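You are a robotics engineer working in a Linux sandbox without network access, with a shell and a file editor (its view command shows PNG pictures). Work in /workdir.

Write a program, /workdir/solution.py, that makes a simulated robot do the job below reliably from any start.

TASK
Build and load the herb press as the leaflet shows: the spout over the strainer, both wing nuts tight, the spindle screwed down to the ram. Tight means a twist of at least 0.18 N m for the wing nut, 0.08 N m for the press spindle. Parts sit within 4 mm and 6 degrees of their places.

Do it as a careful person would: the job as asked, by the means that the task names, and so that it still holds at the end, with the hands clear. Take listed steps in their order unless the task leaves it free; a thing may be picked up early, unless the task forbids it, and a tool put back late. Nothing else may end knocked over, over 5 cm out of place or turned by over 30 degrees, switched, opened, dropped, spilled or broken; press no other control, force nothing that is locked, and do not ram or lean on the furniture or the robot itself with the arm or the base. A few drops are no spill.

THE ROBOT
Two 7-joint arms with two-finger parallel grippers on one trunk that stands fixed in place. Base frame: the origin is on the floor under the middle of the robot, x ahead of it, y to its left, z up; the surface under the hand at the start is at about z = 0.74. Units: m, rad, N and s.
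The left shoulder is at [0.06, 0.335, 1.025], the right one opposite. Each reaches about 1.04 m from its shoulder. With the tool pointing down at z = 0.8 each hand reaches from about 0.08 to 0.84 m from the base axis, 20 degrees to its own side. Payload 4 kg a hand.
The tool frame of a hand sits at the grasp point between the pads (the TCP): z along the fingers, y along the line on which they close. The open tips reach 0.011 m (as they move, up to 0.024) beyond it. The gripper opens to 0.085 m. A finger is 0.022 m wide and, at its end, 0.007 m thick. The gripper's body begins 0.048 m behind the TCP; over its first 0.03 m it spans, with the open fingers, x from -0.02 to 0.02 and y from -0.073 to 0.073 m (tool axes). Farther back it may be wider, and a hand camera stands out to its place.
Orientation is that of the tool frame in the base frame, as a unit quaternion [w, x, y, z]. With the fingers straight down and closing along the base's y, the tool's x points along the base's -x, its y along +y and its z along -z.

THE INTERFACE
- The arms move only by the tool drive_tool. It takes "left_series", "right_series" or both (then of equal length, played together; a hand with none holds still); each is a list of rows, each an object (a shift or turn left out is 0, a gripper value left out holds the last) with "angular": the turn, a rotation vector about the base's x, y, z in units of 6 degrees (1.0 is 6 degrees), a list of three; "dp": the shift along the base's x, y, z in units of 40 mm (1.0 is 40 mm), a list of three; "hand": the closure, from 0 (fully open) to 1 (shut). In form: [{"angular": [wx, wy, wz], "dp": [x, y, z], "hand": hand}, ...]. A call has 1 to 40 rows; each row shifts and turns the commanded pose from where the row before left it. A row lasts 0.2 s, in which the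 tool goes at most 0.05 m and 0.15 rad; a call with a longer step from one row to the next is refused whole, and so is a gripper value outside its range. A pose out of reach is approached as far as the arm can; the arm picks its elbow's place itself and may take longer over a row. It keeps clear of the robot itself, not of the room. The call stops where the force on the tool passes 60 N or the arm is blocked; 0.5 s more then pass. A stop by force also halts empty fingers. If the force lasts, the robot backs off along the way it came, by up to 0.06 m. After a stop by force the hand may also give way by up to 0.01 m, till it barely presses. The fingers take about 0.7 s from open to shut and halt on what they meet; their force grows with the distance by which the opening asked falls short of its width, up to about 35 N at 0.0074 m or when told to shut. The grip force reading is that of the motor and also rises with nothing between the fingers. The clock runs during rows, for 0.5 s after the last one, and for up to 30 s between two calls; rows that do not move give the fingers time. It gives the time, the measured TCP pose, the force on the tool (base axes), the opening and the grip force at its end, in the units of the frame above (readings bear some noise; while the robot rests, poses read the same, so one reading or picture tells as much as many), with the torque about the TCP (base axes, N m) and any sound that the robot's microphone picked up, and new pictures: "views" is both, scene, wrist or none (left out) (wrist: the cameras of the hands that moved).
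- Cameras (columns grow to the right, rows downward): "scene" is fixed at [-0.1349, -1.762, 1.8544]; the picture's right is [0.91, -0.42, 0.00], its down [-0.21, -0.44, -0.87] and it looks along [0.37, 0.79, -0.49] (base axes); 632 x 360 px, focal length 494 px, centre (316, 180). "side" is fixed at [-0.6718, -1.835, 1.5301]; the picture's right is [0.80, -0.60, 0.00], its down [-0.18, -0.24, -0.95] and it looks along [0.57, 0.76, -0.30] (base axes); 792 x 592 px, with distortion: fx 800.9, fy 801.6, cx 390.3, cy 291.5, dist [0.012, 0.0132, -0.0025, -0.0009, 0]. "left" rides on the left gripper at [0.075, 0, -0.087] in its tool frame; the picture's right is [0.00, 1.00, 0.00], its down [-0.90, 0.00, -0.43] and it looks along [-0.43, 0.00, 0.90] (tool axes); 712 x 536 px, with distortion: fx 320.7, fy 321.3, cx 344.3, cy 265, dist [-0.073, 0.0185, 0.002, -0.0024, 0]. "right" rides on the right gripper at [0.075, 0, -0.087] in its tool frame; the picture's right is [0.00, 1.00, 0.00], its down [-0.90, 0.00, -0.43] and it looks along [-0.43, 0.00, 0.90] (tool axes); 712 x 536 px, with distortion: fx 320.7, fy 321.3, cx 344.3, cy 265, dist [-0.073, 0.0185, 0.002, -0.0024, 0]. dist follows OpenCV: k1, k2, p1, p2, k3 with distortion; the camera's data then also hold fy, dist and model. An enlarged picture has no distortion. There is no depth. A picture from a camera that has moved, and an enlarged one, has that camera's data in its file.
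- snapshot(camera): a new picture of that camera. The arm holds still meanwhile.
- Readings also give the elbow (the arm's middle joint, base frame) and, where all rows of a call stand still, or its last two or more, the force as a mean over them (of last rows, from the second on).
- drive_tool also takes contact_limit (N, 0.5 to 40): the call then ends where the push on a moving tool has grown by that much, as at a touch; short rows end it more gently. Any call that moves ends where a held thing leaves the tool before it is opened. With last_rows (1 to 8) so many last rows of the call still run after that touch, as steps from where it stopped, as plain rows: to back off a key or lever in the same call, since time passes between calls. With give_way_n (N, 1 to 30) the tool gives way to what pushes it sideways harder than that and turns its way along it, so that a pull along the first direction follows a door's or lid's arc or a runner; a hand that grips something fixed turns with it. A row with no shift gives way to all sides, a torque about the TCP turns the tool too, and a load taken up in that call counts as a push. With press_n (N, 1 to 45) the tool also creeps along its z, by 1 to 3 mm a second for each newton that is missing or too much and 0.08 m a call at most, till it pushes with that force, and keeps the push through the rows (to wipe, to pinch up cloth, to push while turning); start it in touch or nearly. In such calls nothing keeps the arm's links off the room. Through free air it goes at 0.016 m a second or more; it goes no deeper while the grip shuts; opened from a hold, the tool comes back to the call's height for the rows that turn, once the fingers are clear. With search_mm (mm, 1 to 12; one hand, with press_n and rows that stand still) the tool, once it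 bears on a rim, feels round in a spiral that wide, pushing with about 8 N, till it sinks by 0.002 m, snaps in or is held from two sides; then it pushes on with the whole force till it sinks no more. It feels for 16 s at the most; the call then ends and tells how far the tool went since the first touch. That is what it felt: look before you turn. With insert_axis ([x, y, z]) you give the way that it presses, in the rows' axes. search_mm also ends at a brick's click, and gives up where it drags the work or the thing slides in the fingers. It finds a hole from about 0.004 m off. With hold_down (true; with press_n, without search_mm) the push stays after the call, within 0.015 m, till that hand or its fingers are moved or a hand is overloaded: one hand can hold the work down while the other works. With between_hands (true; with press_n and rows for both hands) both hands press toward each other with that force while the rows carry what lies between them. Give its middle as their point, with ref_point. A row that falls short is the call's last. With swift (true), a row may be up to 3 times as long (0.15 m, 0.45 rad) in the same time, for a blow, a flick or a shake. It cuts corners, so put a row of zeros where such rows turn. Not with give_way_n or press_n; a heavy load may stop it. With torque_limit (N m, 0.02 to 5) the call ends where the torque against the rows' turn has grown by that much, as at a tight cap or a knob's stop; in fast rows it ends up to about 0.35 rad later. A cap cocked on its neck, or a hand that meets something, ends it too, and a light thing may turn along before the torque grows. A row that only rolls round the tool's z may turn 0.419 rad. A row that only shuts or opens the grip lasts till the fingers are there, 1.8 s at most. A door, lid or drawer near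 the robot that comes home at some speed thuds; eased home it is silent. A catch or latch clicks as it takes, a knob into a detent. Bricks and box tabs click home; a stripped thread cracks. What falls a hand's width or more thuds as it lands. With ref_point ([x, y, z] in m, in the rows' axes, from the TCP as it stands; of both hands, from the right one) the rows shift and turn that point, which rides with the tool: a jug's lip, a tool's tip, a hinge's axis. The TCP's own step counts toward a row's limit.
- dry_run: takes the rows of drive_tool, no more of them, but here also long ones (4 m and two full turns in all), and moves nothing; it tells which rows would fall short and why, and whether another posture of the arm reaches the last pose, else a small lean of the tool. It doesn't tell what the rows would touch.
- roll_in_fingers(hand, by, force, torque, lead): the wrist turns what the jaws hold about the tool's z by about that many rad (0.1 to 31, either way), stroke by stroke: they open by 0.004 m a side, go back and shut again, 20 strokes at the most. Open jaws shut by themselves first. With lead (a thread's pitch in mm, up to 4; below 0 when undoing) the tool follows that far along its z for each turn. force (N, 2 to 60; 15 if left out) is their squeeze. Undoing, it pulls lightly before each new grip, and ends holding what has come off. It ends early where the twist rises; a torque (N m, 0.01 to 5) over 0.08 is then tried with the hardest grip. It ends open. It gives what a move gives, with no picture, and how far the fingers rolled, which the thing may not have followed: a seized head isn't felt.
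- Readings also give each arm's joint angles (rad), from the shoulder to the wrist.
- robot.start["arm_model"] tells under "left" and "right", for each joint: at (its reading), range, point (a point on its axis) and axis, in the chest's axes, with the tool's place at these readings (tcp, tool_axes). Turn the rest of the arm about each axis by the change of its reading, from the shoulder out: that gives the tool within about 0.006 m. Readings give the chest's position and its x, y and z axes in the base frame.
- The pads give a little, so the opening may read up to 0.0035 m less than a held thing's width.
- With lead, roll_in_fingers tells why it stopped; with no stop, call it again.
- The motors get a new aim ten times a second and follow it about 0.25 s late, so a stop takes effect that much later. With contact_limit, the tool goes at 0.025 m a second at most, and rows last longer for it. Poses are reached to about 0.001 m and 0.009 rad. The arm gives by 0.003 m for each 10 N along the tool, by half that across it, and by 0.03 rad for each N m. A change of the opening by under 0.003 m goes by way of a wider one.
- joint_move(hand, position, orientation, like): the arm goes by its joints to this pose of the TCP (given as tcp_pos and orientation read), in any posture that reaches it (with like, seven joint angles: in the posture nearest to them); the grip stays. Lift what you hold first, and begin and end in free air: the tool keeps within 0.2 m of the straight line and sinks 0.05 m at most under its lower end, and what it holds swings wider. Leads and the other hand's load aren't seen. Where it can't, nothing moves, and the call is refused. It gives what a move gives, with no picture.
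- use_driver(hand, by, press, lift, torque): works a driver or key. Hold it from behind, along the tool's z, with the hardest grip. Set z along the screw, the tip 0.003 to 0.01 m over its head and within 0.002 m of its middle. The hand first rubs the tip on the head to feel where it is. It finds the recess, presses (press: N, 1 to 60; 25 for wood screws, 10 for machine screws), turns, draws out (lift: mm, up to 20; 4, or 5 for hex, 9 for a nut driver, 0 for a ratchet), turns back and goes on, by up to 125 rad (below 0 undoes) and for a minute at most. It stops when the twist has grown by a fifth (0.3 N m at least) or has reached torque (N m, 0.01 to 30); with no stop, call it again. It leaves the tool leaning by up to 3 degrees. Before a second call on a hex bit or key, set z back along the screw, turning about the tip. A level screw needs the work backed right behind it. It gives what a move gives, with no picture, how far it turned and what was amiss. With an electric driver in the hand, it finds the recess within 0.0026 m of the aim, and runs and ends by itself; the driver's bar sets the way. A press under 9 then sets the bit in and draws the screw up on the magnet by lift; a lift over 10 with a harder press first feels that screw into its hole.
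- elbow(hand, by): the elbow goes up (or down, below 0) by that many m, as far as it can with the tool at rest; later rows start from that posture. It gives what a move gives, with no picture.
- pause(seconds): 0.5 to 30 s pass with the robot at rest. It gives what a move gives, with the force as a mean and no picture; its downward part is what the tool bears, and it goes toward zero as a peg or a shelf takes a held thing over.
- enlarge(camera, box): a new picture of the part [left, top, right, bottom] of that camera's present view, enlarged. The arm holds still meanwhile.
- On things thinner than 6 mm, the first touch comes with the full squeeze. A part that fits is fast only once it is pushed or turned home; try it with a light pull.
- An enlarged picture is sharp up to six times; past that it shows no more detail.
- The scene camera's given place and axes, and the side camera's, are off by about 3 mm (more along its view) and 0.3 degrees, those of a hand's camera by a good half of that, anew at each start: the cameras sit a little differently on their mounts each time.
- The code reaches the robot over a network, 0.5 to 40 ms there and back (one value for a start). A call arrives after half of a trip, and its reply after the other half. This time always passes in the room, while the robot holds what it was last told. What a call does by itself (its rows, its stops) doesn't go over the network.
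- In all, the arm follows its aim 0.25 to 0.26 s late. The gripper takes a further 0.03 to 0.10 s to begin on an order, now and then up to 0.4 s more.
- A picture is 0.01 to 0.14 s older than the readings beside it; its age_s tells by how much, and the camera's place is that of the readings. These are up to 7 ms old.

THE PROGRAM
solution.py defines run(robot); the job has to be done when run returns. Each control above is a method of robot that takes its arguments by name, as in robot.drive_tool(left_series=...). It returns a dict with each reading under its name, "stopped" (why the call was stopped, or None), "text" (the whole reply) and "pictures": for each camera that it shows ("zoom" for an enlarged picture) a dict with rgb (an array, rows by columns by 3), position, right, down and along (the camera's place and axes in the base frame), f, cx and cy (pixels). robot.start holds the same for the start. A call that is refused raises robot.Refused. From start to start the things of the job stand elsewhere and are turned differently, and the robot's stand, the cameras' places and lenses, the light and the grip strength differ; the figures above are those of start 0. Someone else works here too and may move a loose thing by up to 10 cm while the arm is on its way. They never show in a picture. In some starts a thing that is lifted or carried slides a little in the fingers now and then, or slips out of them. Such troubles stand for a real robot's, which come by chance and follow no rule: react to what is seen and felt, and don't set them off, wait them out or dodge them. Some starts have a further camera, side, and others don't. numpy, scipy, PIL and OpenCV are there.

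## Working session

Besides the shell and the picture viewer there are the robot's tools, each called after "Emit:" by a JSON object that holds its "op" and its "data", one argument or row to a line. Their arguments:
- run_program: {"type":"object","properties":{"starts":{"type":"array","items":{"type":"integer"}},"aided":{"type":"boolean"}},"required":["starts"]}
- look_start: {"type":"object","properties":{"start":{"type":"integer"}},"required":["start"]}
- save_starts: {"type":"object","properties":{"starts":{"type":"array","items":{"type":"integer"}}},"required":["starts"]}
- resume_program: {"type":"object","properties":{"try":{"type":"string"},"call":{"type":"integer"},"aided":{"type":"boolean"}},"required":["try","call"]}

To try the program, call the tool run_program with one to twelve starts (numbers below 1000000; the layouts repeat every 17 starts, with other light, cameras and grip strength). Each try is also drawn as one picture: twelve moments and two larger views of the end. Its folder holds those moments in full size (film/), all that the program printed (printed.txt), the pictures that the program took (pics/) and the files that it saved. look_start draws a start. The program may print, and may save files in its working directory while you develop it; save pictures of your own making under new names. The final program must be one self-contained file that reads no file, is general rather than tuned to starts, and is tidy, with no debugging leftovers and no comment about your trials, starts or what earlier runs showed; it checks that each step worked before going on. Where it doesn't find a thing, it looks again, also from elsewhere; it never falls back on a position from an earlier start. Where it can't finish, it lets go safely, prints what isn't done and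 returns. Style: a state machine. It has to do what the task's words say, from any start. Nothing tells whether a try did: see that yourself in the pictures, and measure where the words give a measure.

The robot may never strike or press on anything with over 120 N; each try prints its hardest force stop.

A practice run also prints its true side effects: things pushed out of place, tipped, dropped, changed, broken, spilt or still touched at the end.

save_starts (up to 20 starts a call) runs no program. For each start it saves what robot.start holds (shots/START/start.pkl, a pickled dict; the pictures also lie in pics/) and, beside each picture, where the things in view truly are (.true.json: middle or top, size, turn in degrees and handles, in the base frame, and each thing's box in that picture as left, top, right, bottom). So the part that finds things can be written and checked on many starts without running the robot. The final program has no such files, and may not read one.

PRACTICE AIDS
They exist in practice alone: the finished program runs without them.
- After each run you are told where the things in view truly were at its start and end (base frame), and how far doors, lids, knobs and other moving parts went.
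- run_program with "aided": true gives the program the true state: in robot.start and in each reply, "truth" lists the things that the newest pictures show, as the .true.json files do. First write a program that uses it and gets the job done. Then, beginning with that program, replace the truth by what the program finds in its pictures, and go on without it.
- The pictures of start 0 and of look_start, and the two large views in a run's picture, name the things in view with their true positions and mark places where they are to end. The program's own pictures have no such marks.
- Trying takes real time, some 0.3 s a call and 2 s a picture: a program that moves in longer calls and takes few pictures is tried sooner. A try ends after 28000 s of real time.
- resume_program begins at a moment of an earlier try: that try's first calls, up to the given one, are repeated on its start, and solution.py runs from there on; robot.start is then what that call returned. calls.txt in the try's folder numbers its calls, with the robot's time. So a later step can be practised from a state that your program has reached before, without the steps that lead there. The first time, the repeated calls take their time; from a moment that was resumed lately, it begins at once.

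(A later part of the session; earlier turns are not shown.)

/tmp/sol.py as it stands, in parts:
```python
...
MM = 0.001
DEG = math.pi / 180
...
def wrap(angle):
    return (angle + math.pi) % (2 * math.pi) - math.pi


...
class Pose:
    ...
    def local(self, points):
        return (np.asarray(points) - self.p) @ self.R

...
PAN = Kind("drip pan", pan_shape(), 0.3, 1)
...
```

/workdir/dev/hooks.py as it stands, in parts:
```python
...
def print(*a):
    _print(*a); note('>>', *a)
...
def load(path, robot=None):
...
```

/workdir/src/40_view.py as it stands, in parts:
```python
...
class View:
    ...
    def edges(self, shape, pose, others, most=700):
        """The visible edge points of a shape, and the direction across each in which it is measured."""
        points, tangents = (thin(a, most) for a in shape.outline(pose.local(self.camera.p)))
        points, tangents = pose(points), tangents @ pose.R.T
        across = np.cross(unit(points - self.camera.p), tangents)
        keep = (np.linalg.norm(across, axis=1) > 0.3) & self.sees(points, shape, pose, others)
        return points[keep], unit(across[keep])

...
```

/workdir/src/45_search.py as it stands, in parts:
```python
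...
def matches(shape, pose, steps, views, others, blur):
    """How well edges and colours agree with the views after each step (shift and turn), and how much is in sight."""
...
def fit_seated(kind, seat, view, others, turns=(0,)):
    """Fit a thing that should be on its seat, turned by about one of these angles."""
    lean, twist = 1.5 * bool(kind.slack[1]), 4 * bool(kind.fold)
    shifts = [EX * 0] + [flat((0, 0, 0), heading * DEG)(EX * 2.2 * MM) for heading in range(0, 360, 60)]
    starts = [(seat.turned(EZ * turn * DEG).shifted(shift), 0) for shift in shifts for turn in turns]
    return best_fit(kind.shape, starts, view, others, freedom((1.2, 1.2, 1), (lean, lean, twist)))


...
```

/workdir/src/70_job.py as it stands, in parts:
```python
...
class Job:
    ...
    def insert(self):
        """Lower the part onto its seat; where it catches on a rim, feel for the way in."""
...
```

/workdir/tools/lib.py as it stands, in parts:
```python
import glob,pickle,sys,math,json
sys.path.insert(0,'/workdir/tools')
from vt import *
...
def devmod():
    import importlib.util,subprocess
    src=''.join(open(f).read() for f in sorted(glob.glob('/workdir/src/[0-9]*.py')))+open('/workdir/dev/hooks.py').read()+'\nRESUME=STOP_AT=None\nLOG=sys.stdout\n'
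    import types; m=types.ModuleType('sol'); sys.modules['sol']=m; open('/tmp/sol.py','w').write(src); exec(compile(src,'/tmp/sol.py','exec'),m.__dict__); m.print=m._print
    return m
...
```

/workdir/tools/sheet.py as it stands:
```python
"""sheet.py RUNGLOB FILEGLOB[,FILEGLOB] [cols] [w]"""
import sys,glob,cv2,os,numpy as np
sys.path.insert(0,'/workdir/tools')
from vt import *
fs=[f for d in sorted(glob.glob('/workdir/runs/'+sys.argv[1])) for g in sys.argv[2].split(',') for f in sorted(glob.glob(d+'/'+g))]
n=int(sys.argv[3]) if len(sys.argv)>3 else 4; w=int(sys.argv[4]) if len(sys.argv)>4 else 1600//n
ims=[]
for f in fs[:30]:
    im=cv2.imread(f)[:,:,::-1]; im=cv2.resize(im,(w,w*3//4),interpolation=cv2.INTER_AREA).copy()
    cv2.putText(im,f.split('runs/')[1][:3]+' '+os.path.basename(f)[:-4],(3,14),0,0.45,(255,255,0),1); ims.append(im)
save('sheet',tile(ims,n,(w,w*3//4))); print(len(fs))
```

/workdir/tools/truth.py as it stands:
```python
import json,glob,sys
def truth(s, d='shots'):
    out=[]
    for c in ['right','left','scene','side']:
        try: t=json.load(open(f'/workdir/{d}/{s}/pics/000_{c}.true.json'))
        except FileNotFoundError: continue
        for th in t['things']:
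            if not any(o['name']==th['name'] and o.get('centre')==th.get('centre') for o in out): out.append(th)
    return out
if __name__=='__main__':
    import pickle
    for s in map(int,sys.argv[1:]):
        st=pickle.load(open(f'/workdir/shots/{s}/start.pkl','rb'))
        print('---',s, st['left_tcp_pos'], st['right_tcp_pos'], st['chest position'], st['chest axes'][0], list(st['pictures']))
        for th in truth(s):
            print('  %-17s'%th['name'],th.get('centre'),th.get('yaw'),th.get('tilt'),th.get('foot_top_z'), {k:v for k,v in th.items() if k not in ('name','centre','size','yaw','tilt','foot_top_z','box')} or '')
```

```bash
cd /workdir; for d in runs/033_start{27,30,34,35} runs/034_start40 runs/035_start5?; do echo "$d pan: $(grep -v '^      \.' $d/log.txt | grep -B1 'drip pan is in place' | head -1) | $(grep '^##' $d/log.txt | tail -1 | grep -o 'real.*')"; grep -v '^      \.' $d/log.txt | awk '/START_THREAD spindle/{p=1} p' | grep -E '^(twist|turns.*stopped)' | cut -c1-70 | tr '\n' ';'; echo; done; awk '/## SCREW spindle/{n=NR} {l[NR]=$0} END{for(i=n;i<=NR;i++)print l[i]}' runs/035_start53/log.txt | sed 's/ q \[[^]]*\]//' | cut -c1-220 | head -24
```

```text
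runs/033_start27 pan: check 0.742 [0.48 -0.48 -0.21] 0.0786 -0.272 | real 1510 cpu 223
turns 4.97 F [0.40 -1.00 -1.20] M -0.15 stopped in row 18 (right hand);twist 4.99 0.14 [1.40 -1.20 -0.40];twist 4.99 0.54 [0.50 -1.20 -0.40];
runs/033_start30 pan: check 0.669 [-0.72 -1.21 -0.05] 0.36 0.0357 | real 1662 cpu 269
turns 4.99 F [-1.40 -0.60 0.90] M -0.14 stopped in row 4 (right hand):;twist 5.01 0.1 [0.30 1.30 0.30];twist 5.01 0.35 [0.00 0.40 0.70];
runs/033_start34 pan: check 0.769 [0.25 0.58 -0.08] 0.0854 0.4 | real 1446 cpu 199
turns 4.97 F [-1.00 -1.80 -0.30] M -0.11 stopped in row 18 (right hand;twist 5 0.16 [-0.40 -0.90 -1.40];twist 5 0.16 [0.30 -0.20 -0.40];twist 5 0.52 [0.00 -1.10 -1.70];
runs/033_start35 pan: check 0.702 [0.25 0.33 -0.04] 0.195 0.0462 | real 1395 cpu 160
turns 4.98 F [-0.20 -0.30 0.90] M -0.11 stopped in row 19 (right hand);twist 5 0.07 [0.20 -0.60 0.00];twist 5 0.13 [-0.10 -1.40 1.00];twist 5 0.47 [0.3000 -0.9000 0.8000];
runs/034_start40 pan: check 0.769 [-1.31 -0.05 -0.18] 0.359 -0.269 | real 3519 cpu 375
turns 4.97 F [1.10 0.60 0.30] M -0.14 stopped in row 18 (right hand): ;twist 5 0.16 [-0.50 -0.10 1.00];twist 5 0.52 [0.40 0.20 0.20];
runs/035_start53 pan: check 0.747 [-0.10 0.33 0.06] 0.0888 -0.722 | real 1760 cpu 130 MB 335
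turns 4.97 F [-1.30 0.00 0.70] M -0.11 stopped in row 18 (right hand):;twist 5 0.13 [-0.70 -0.10 -0.30];twist 5 0.49 [3.00 1.20 1.70];
runs/035_start54 pan: check 0.779 [0.28 -0.62 0.08] 0.187 -0.369 | real 1760 cpu 141 MB 344
turns 4.97 F [-1.30 1.00 1.30] M -0.12 stopped in row 18 (right hand):;twist 5 0.14 [-0.40 -0.60 -0.10];twist 5 0.12 [0.00 0.30 0.50];twist 5 0.43 [2.00 -0.40 -0.10];
runs/035_start55 pan: check 0.619 [0.24 -0.12 -0.12] 0.0214 0.589 | real 1828 cpu 126 MB 337
turns 4.97 F [1.30 -0.30 1.60] M -0.17 stopped in row 18 (right hand):;twist 5 0.08 [0.30 0.70 0.70];twist 5 0.3 [3.00 2.20 -0.40];
runs/035_start56 pan: check 0.645 [0.97 -0.97 0.11] 0.179 -0.4 | real 1764 cpu 129 MB 335
turns 4.98 F [0.30 1.00 -0.50] M -0.15 stopped in row 3 (right hand): ;twist 5.01 0.1 [-0.20 2.70 -0.60];twist 5.01 0.1 [-0.20 2.40 -0.60];twist 5.01 0.37 [0.50 -0.80 -0.50];
runs/035_start58 pan: check 0.755 [0.28 -0.38 0.13] 0.279 -0.176 | real 1768 cpu 166 MB 341
turns 4.98 F [0.40 -1.40 -0.50] M -0.15 stopped in row 12 (right hand);twist 5 0.1 [0.50 -0.30 -0.70];twist 5 0.46 [1.30 -0.80 -0.20];
## SCREW spindle call 430 real 1735 cpu 127 MB 335
      . 431 889 r 4 {'torque_limit': 0.15} [0.5491 0.0303 0.9632] yaw -80 gap 50.8 F [-2.30 -1.20 0.60] M [0.14 0.15 -0.01]
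      . 432 893 r 35 {'torque_limit': 0.12} [0.5484 0.0310 0.9619] yaw -176 gap 50.8 F [-1.30 0.00 0.70] M [-0.04 0.00 -0.12] stopped in row 18 (right hand): the torque grew by the amount asked; the commanded pose is now
turns 4.97 F [-1.30 0.00 0.70] M -0.11 stopped in row 18 (right hand): the torque grew by the amount asked; the commanded pose is now the measured one
## TIGHTEN spindle call 432 real 1746 cpu 127 MB 335
      . 433 896 r 26 {'torque_limit': 0.2} [0.5485 0.0311 0.9618] yaw 174 gap 51.5 F [0.30 0.50 0.40] M [0.05 0.06 -0.04] stopped in row 6 (right hand): the torque grew by the amount asked; the commanded pose is now the 
      . 434 897 r 2  [0.5485 0.0311 0.9618] yaw 174 gap 51.5 F [-0.70 -0.10 -0.30] M [0.01 0.02 0.12]
twist 5 0.13 [-0.70 -0.10 -0.30]
      . 435 898 r 2  [0.5485 0.0311 0.9618] yaw 174 gap 51.5 F [3.00 1.20 1.70] M [0.00 0.01 0.48]
twist 5 0.49 [3.00 1.20 1.70]
      . 436 899 r 1  [0.5482 0.0302 0.9611] yaw 173 gap 61.2 F [0.00 -0.70 -0.10] M [-0.03 -0.01 0.00]
      . 437 900 r 5  [0.5475 0.0318 1.0186] yaw 173 gap 61.2 F [-0.40 -0.10 0.10] M [0.02 0.01 0.02]
## CHECK spindle call 437 real 1756 cpu 127 MB 335
check 0.648 [-0.14 0.07 0.76] 0.207 43.1
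>> the spindle is in place
## CHOOSE spindle call 438 real 1760 cpu 130 MB 335
## FINISH spindle call 438 real 1760 cpu 130 MB 335
      . 439 907 r 20  [0.4101 -0.5289 1.0607] yaw -101 gap 61.2 F [0.00 0.50 0.30] M [-0.02 -0.02 -0.01]
>> The press is built and loaded.
```

```bash
cd /workdir; cat > dev/t48.py <<'E'
import sys; sys.path.insert(0,'/workdir/tools')
from lib import *
S=devmod()
for g in sys.argv[1:]:
    line=[]
    for f in sorted(glob.glob('/workdir/runs/%s/v*_frame_*.pkl'%g)+glob.glob('/workdir/runs/%s/v*_check_*.pkl'%g)):
        d=S.load(f); v=d['view']; O=d['others']+[(d['kind'],d['pose'])]
        fr=[p for k,p in O if k is S.FRAME][0]; pan=[p for k,p in O if k is S.PAN][0]
        if np.linalg.norm(fr.local(pan.p)-[0,.028,.058])>.005: continue
        others=[(k.shape,p) for k,p in O if k is not S.PAN]
        m,p=S.fit_seated(S.PAN,pan,v,others,range(-9,10,3))
        e,_=v.edges(S.PAN.shape,p,others); n=(p.local(e)[:,1]<-.055).sum()
        line.append('%s:%s %.1f(%d)'%(f.split('/v')[-1][:3],(f.split('_')[-1][:-4] if 'check' in f else '^'),S.wrap(p.yaw-fr.yaw)/S.DEG,n))
    print(g,' '.join(line),flush=True)
E
python dev/t48.py 035_start53 035_start56 & python dev/t48.py 035_start54 033_start27; wait
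```

```text
035_start54 106:pan -0.4(33) 120:^ -0.3(35) 127:disc -0.0(24) 137:^ -0.6(35) 144:bag -0.6(31) 154:^ -0.2(35) 162:basket -2.9(35) 171:^ -2.9(35) 179:ram -2.9(35) 189:^ -3.1(35) 196:beam -3.1(35) 205:^ -3.2(35) 212:collar 8.6(0) 221:^ -3.0(35) 228:collar -9.4(0) 237:^ -3.1(34) 301:nut -0.5(11) 311:^ -6.4(0) 369:nut -9.4(0) 379:^ -3.2(35) 427:spindle -3.2(35)
035_start53 084:pan 5.3(0) 094:^ -3.1(35) 102:disc -2.9(0) 112:^ -3.7(1) 119:bag -3.0(24) 129:^ -0.5(0) 138:basket -8.1(32) 150:^ -8.2(35) 161:ram -8.2(1) 171:^ 2.6(35) 182:beam -8.4(35) 193:^ -8.1(35) 203:collar -9.7(0) 214:^ -8.3(20) 222:collar -9.7(0) 233:^ -0.9(1) 294:nut -9.7(0) 304:^ -7.9(35) 377:nut -7.9(5) 388:^ -7.9(35) 438:spindle -8.1(35)
035_start56 081:pan -2.7(35) 092:^ -1.8(35) 101:disc -2.7(24) 110:^ -3.2(35) 120:bag -3.2(15) 133:^ -3.1(35) 142:basket -4.9(35) 153:^ -4.5(35) 161:ram 5.8(26) 171:^ -5.5(35) 179:beam -4.1(35) 189:^ -5.6(35) 198:collar -9.4(0) 209:^ -5.6(35) 217:collar 2.6(0) 227:^ -7.0(1) 283:nut 5.6(0) 308:^ -5.4(23) 365:nut -9.4(0) 376:^ 2.4(0) 430:spindle -6.8(17)
033_start27 078:pan 5.7(0) 125:^ 2.7(0) 133:disc 1.9(3) 143:^ 2.8(0) 150:bag 1.7(3) 161:^ 1.4(35) 169:basket 1.4(35) 178:^ 2.1(17) 188:ram 2.1(17) 197:^ 2.1(35) 204:beam 2.5(35) 215:^ 2.1(35) 222:collar -9.3(0) 236:^ 2.0(31) 245:collar -9.3(0) 272:^ 2.2(35) 335:nut -9.3(0) 358:^ 2.0(35) 417:nut 8.0(2) 428:^ 2.1(35) 474:spindle 9.9(6)
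```

```bash
cd /workdir; for s in 035_start53 035_start54 035_start56 033_start27 035_start58; do echo $s; awk '/## ALIGN stave basket/{p=1} p{print} /the stave basket is in place/{exit}' runs/$s/log.txt | awk '/^load/{l=$0} /## INSERT/{p=1; print l} p' | sed 's/ q \[[^]]*\]//; s/the commanded.*//' | grep -v '^##\|^>>' | cut -c1-190; done
```

```text
035_start53
load 0.279 [0.14 -0.05 -0.03] [0.01 0.20 -0.00]
      . 134 268 l 36 {'contact_limit': 4} [0.5475 0.0285 0.8716] yaw 83 gap 59.6 F [0.00 1.00 -0.20] M [-0.02 0.03 -0.03] stopped in row 22 (left hand): the force on the tool changed by as m
lowered [-3.44 -0.73 11.89]
      . 135 285 l 5 {'press_n': 8, 'search_mm': 3, 'insert_axis': [0, 0, -1]} [0.5495 0.0258 0.8590] yaw 83 gap 59.6 F [0.90 3.40 6.40] M [0.01 -0.13 0.10] the left tool went since the first
searched [-1.29 -3.30 -0.71]
      . 136 287 l 1  [0.5494 0.0259 0.8590] yaw 83 gap 67.6 F [0.60 -0.40 -0.30] M [0.00 0.02 -0.05]
      . 137 288 l 5  [0.5469 0.0240 0.9107] yaw 83 gap 67.6 F [0.20 -1.60 0.60] M [-0.01 0.03 -0.03]
check 0.35 [-0.97 -2.29 0.13] 0.0811 -60.1
035_start54
load 0.411 [0.05 0.02 -0.01] [-0.01 0.01 -0.00]
      . 158 345 r 36 {'contact_limit': 4} [0.6122 -0.1222 0.8616] yaw -83 gap 58.8 F [0.10 -0.70 -0.20] M [-0.04 -0.03 -0.05] stopped in row 27 (right hand): the force on the tool changed by
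lowered [-0.16 1.17 3.37]
      . 159 362 r 5 {'press_n': 8, 'search_mm': 3, 'insert_axis': [0, 0, -1]} [0.6148 -0.1201 0.8616] yaw -84 gap 58.8 F [-4.30 1.20 6.90] M [-0.06 0.06 0.07] the right tool went since the f
searched [2.35 3.37 3.37]
      . 160 364 r 1  [0.6148 -0.1203 0.8616] yaw -84 gap 67.8 F [-0.30 -0.70 0.00] M [-0.01 -0.02 -0.01]
      . 161 365 r 5  [0.6161 -0.1217 0.9148] yaw -83 gap 67.8 F [-0.70 0.40 -0.50] M [0.04 0.01 -0.01]
check 0.316 [1.34 1.84 -0.34] 0.169 165
035_start56
load 0.26 [0.02 -0.07 -0.07] [0.02 -0.20 0.00]
      . 138 270 r 35 {'contact_limit': 4} [0.5515 0.0382 0.8732] yaw -130 gap 59.3 F [0.50 0.10 1.50] M [0.04 0.00 -0.02] stopped in row 21 (right hand): the force on the tool changed by as 
lowered [2.82 0.03 12.96]
      . 139 287 r 5 {'press_n': 8, 'search_mm': 3, 'insert_axis': [0, 0, -1]} [0.5488 0.0389 0.8601] yaw -131 gap 58.7 F [-0.60 -3.70 8.20] M [-0.03 -0.05 -0.02] the right tool went since th
searched [0.22 0.73 -0.14]
      . 140 289 r 1  [0.5491 0.0389 0.8601] yaw -131 gap 67.7 F [0.50 -0.20 0.20] M [0.01 0.00 0.01]
      . 141 290 r 5  [0.5456 0.0418 0.9117] yaw -130 gap 67.7 F [0.20 0.10 0.60] M [-0.01 0.00 -0.01]
check 0.395 [-0.05 0.11 0.02] 0.534 150
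033_start27
load 0.355 [0.01 -0.05 -0.12] [0.02 -0.22 -0.00]
      . 166 378 r 31 {'contact_limit': 4} [0.5401 -0.0497 0.8618] yaw -125 gap 59.4 F [0.70 -0.80 0.20] M [-0.01 -0.01 0.02] stopped in row 28 (right hand): the force on the tool changed by 
lowered [-0.24 1.37 1.18]
      . 167 379 r 1  [0.5401 -0.0497 0.8617] yaw -125 gap 67.4 F [-0.10 -0.40 0.50] M [0.00 -0.01 0.01]
      . 168 380 r 5  [0.5392 -0.0492 0.9171] yaw -125 gap 67.4 F [0.40 0.60 0.00] M [0.01 0.00 -0.01]
check 0.394 [-0.91 1.33 0.44] 0.76 30
035_start58
load 0.373 [0.10 -0.02 -0.15] [0.02 -0.10 0.00]
      . 136 259 l 36 {'contact_limit': 4} [0.6549 -0.0118 0.8611] yaw 116 gap 59.3 F [-0.50 -0.50 1.00] M [0.02 0.01 0.00] stopped in row 29 (left hand): the force on the tool changed by as 
lowered [0.62 -0.31 1.42]
      . 137 260 l 1  [0.6549 -0.0118 0.8610] yaw 116 gap 67.2 F [0.20 0.70 0.10] M [0.03 0.00 0.01]
      . 138 261 l 5  [0.6557 -0.0111 0.9168] yaw 116 gap 67.2 F [0.80 -0.20 -1.40] M [0.01 -0.01 0.00]
check 0.393 [0.17 0.27 0.32] 0.451 -150
```

```bash
cd /workdir; for d in runs/03[345]_start*; do [ -f $d/log.txt ] && echo "$(basename $d) $(awk '/^## INSERT/{k=$(NF-8)!=""?$3$4:$3} /^lowered/{if(k){gsub(/\]/,"",$4); if ($4>2.5) printf "%s:%.0f ", k,$4; k=""}}' $d/log.txt)"; done
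```

```text
033_start27 
033_start30 stavebasket:37 stavebasket:25 
033_start34 
033_start35 beamcall:32 
034_start36 
034_start37 
034_start38 
034_start39 
034_start40 
034_start41 
034_start42 
034_start43 
035_start53 
035_start54 stavebasket:3 
035_start55 beamcall:29 
035_start56 draindisc:5 beamcall:29 
035_start58 collarcall:3 
```

```bash
cd /workdir; for s in 035_start53 035_start56; do echo $s; awk '/## CARRY stave basket/{p=1} p{print} /## CHECK stave basket/{exit}' runs/$s/log.txt | sed 's/stopped in.*//; s/ M \[[^]]*\]//' | cut -c1-250; done; python - <<'E'
import glob,re,numpy as np
for d in sorted(glob.glob('/workdir/runs/03[345]_start*/log.txt')):
    k=None; row=[]
    for l in open(d):
        if l.startswith('## '): k=l.split(' call')[0].split()[-1]
        m=re.match(r'lowered \[(.*)\]',l)
        if m:
            v=np.array(m[1].split(),float); row.append('%s %.1f%s'%(k[:4],np.hypot(*v[:2]),'!%.0f'%v[2] if v[2]>2.5 else ''))
    print(d[14:25],' '.join(row))
E
```

```text
035_start53
## CARRY stave basket call 127 real 452 cpu 67 MB 335
aim 0.4
carry True [0.5508 0.0304 0.8070] tool yaw 83.2
      . 128 256 l 13  [0.5528 0.0299 0.9151] yaw 83 gap 59.6 F [0.20 -0.10 0.30] q [0.27 0.81 -0.57 1.19 0.42 1.25 0.87]
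## ALIGN stave basket call 128 real 463 cpu 67 MB 335
frame 0.421 [0.27 -0.01 -0.00] 0.0612
load 0.314 [0.14 -0.03 0.16] [0.02 0.29 -0.00]
      . 131 259 l 3  [0.5510 0.0308 0.8989] yaw 83 gap 59.6 F [-0.60 -0.10 -0.50] q [0.28 0.82 -0.56 1.21 0.43 1.23 0.85]
load 0.279 [0.14 -0.05 -0.03] [0.01 0.20 -0.00]
      . 133 263 l 3  [0.5504 0.0288 0.8989] yaw 83 gap 59.6 F [-0.20 1.00 0.20] q [0.28 0.83 -0.56 1.21 0.43 1.23 0.85]
## INSERT stave basket call 133 real 480 cpu 71 MB 335
      . 134 268 l 36 {'contact_limit': 4} [0.5475 0.0285 0.8716] yaw 83 gap 59.6 F [0.00 1.00 -0.20] q [0.28 0.85 -0.55 1.25 0.45 1.16 0.83] 
lowered [-3.44 -0.73 11.89]
      . 135 285 l 5 {'press_n': 8, 'search_mm': 3, 'insert_axis': [0, 0, -1]} [0.5495 0.0258 0.8590] yaw 83 gap 59.6 F [0.90 3.40 6.40] q [0.30 0.87 -0.52 1.25 0.45 1.14 0.83] the left tool went since the first touch: [0.0011, -0.0022, -0.0015]
searched [-1.29 -3.30 -0.71]
      . 136 287 l 1  [0.5494 0.0259 0.8590] yaw 83 gap 67.6 F [0.60 -0.40 -0.30] q [0.30 0.87 -0.52 1.26 0.44 1.14 0.83]
      . 137 288 l 5  [0.5469 0.0240 0.9107] yaw 83 gap 67.6 F [0.20 -1.60 0.60] q [0.30 0.81 -0.54 1.19 0.41 1.26 0.85]
## CHECK stave basket call 137 real 556 cpu 71 MB 335
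035_start56
## CARRY stave basket call 131 real 468 cpu 72 MB 335
aim 0.531
carry True [0.5478 0.0371 0.8071] tool yaw -130
      . 132 259 r 14  [0.5465 0.0367 0.9160] yaw -130 gap 59.3 F [0.10 0.50 -0.60] q [0.30 0.76 -0.60 1.33 0.44 0.98 -0.07]
## ALIGN stave basket call 132 real 475 cpu 72 MB 335
frame 0.367 [0.05 0.31 0.00] -0.0147
load 0.276 [3.56 -0.10 0.92] [-0.01 4.88 -0.00]
      . 135 262 r 3  [0.5482 0.0399 0.8984] yaw -130 gap 59.3 F [-0.50 0.20 -0.60] q [0.35 0.83 -0.57 1.22 0.45 1.09 -0.06]
load 0.26 [0.02 -0.07 -0.07] [0.02 -0.20 0.00]
      . 137 265 r 3  [0.5487 0.0386 0.8986] yaw -130 gap 59.3 F [-1.50 0.20 -0.20] q [0.35 0.82 -0.57 1.22 0.45 1.09 -0.06]
## INSERT stave basket call 137 real 492 cpu 76 MB 335
      . 138 270 r 35 {'contact_limit': 4} [0.5515 0.0382 0.8732] yaw -130 gap 59.3 F [0.50 0.10 1.50] q [0.35 0.85 -0.56 1.25 0.46 1.03 -0.07] 
lowered [2.82 0.03 12.96]
      . 139 287 r 5 {'press_n': 8, 'search_mm': 3, 'insert_axis': [0, 0, -1]} [0.5488 0.0389 0.8601] yaw -131 gap 58.7 F [-0.60 -3.70 8.20] q [0.37 0.86 -0.52 1.28 0.45 0.99 -0.07] the right tool went since the first touch: [-0.0026, 0.0005, -0.0027]
searched [0.22 0.73 -0.14]
      . 140 289 r 1  [0.5491 0.0389 0.8601] yaw -131 gap 67.7 F [0.50 -0.20 0.20] q [0.37 0.86 -0.52 1.28 0.44 0.99 -0.07]
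      . 141 290 r 5  [0.5456 0.0418 0.9117] yaw -130 gap 67.7 F [0.20 0.10 0.60] q [0.37 0.80 -0.54 1.21 0.41 1.10 -0.04]
## CHECK stave basket call 141 real 561 cpu 76 MB 335
033_start27 cup 0.2 stra 0.4 pan 2.0 disc 0.4 bag 0.2 bask 1.4 ram 0.6 beam 0.5 coll 1.0 coll 1.1 nut 0.6 nut 1.0 nut 0.3 spin 0.7
033_start30 cup 0.7 stra 0.7 pan 1.5 disc 0.9 bag 1.5 bask 0.3!37 bask 1.0!25 bask 0.3!6 bask 0.3 bask 0.2 ram 1.3 beam 0.2 coll 0.5 coll 0.1 nut 0.9 nut 0.5 nut 0.9 nut 0.4 spin 0.5
033_start34 cup 0.9 stra 0.5 pan 0.9 disc 1.2 bag 1.7 bask 0.3!14 ram 0.4 beam 0.2 coll 1.0 coll 1.4 nut 0.9 nut 1.8 nut 0.1 spin 0.9
033_start35 cup 0.6 stra 1.9 pan 1.0 disc 0.7 bag 1.0 bask 0.5 ram 1.4 beam 1.9!32 coll 1.0 coll 0.6!15 nut 1.4 nut 2.5 nut 1.1 spin 0.1
034_start36 cup 1.1 stra 1.2 pan 1.7 disc 1.2 bag 0.6 bask 0.8
034_start37 cup 0.4 stra 0.5 pan 0.8 disc 0.6 bag 0.6 bask 0.4 ram 0.7
034_start38 cup 0.9 stra 0.5 pan 0.6 disc 0.8 bag 0.3 bask 1.0 ram 0.6
034_start39 
034_start40 cup 1.1 stra 0.9 pan 0.5 disc 0.7 bag 0.4 bask 0.5 ram 0.1 beam 0.6 coll 0.5 coll 0.3 nut 0.7 nut 0.8 spin 0.6
034_start41 cup 0.9 stra 0.1 pan 0.6 disc 0.3 bag 2.4 bask 1.0 ram 1.8
034_start42 cup 1.3 stra 1.0 pan 0.9 disc 1.1 bag 0.7 bask 0.6 ram 1.1
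034_start43 cup 0.4 stra 1.2 pan 1.3 disc 0.8 bag 0.8 bask 1.2 ram 2.6
035_start53 cup 0.7 stra 2.7 pan 1.7 disc 1.5 bag 1.2 bask 3.5!12 ram 0.9 beam 0.5 coll 0.5 coll 1.3 nut 0.9 nut 1.0 spin 1.2
035_start54 cup 1.0 stra 1.7 pan 0.4 disc 0.5 bag 0.9 bask 1.2!3 ram 1.5 beam 0.7 coll 0.6 coll 0.8 nut 0.7 nut 0.7 spin 1.2
035_start55 cup 1.4 stra 1.0 pan 1.0 disc 1.2 bag 1.5 bask 2.8 ram 2.2 beam 0.5!29 coll 1.0 coll 0.7 nut 0.7 nut 1.4 nut 1.1 spin 1.5
035_start56 cup 0.9 stra 1.4 pan 1.5 disc 1.6!5 bag 2.1 bask 2.8!13 ram 0.4 beam 0.7!29 coll 1.0 coll 0.7!14 nut 0.3 nut 4.5 nut 0.4 spin 1.4
035_start58 cup 0.6 stra 1.7 pan 0.8 disc 1.5 bag 0.4 bask 0.7 ram 0.2 beam 0.6 coll 0.6 coll 0.4!3 nut 0.1 nut 0.4 nut 1.9 nut 0.8 spin 0.2
```

```bash
cd /workdir; cat > dev/t49.py <<'E'
import sys; sys.path.insert(0,'/workdir/tools')
from lib import *
S=devmod(); MM,DEG=S.MM,S.DEG
TR={'035_start53':-53,'035_start54':-118,'035_start55':11,'035_start56':78,'035_start58':9,'034_start40':-106,'033_start27':66,'033_start30':-167,'033_start34':-75,'033_start35':14}
def scan(shape,pose,views,others,most=10):
    a=np.arange(-most,most+.1,0.4); turns=np.outer(a*DEG,pose.axis); lever=pose(shape.middle)-pose.p
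    steps=np.c_[S.Rotation.from_rotvec(turns).apply(lever)-lever,turns]
    return a,S.matches(shape,pose,steps,views,others,0.3*MM)[0]
ims=[]
for g in TR:
    line=[]
    for f in sorted(glob.glob('/workdir/runs/%s/v*_pan.pkl'%g)):
        d=S.load(f); v,p=d['view'],d['pose']; others=[(k.shape,q) for k,q in d['others']]
        a,e=scan(S.PAN.shape,p,[v],others); i=e.argmax()
        pk=[j for j in range(1,len(e)-1) if e[j]>=max(e[j-1],e[j+1]) and j!=i]
        n=(p.local(v.edges(S.PAN.shape,p,others)[0])[:,1]<-.055).sum()
        line.append('%s%s %+.1f (%.3f/%.3f n%d)'%(f.split('_')[-2],' err %+.1f'%(S.wrap(p.yaw-TR[g]*DEG)/DEG) if 'sight' in f else '',a[i],e[i]-np.median(e),max([e[j] for j in pk],default=0)-np.median(e),n))
    print(g[4:],' | '.join(line))
E
python dev/t49.py; python tools/sheet.py '035_start5[36]' 'v*_pan.jpg' 5 380
```

```text
start53 sight err -0.6 +0.4 (0.040/0.028 n17) | sight err -0.7 +0.0 (0.054/0.022 n13) | load +4.4 (0.035/0.022 n0) | load +4.4 (0.030/0.017 n0) | check -0.4 (0.036/0.029 n10)
start54 sight err -0.4 -0.4 (0.129/0.082 n34) | sight err -0.4 -0.4 (0.135/0.062 n33) | load +0.0 (0.137/0.046 n32) | load +0.0 (0.140/0.040 n32) | check +0.0 (0.134/0.080 n33)
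start55 sight err +0.1 +0.0 (0.086/0.027 n35) | sight err +0.2 +0.0 (0.091/0.063 n35) | load +0.0 (0.102/0.029 n35) | load +0.0 (0.106/0.025 n35) | check -2.4 (0.139/0.061 n35)
start56 sight err -0.4 +0.0 (0.095/0.032 n35) | sight err -0.4 +0.0 (0.088/0.049 n35) | load -2.8 (0.111/0.042 n35) | load -2.8 (0.121/0.043 n35) | check -2.4 (0.095/0.038 n35)
start58 sight err -0.2 +0.0 (0.140/0.071 n35) | sight err -0.2 +0.0 (0.120/0.051 n19) | load +0.0 (0.046/0.033 n4) | load +0.0 (0.044/0.028 n4) | check +0.0 (0.074/0.033 n16)
start40 sight err -0.2 +0.0 (0.117/0.048 n34) | sight err -0.3 +0.0 (0.120/0.063 n33) | load +0.0 (0.105/0.036 n32) | load +0.0 (0.107/0.041 n32) | check +0.0 (0.097/0.047 n33)
start27 sight err +0.0 +0.4 (0.013/0.013 n10) | sight err -0.0 +0.8 (0.024/0.013 n9) | load +9.2 (0.024/0.024 n0) | load +7.6 (0.023/0.018 n0) | check +0.0 (0.025/0.020 n8)
start30 sight err +0.2 +0.0 (0.134/0.066 n34) | sight err +0.2 +0.0 (0.102/0.043 n33) | load -2.0 (0.109/0.039 n32) | load -2.0 (0.104/0.043 n32) | check -2.0 (0.078/0.054 n33)
start34 sight err +0.2 +0.0 (0.056/0.030 n18) | sight err +0.1 +0.4 (0.050/0.019 n11) | load +0.8 (0.025/0.022 n0) | load +0.8 (0.024/0.016 n0) | check +0.4 (0.030/0.004 n5)
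start35 sight err -0.2 -0.4 (0.117/0.052 n35) | sight err -0.3 -0.4 (0.107/0.060 n35) | load +0.0 (0.138/0.048 n35) | load +0.0 (0.123/0.064 n35) | check +0.0 (0.131/0.049 n35)
10
```

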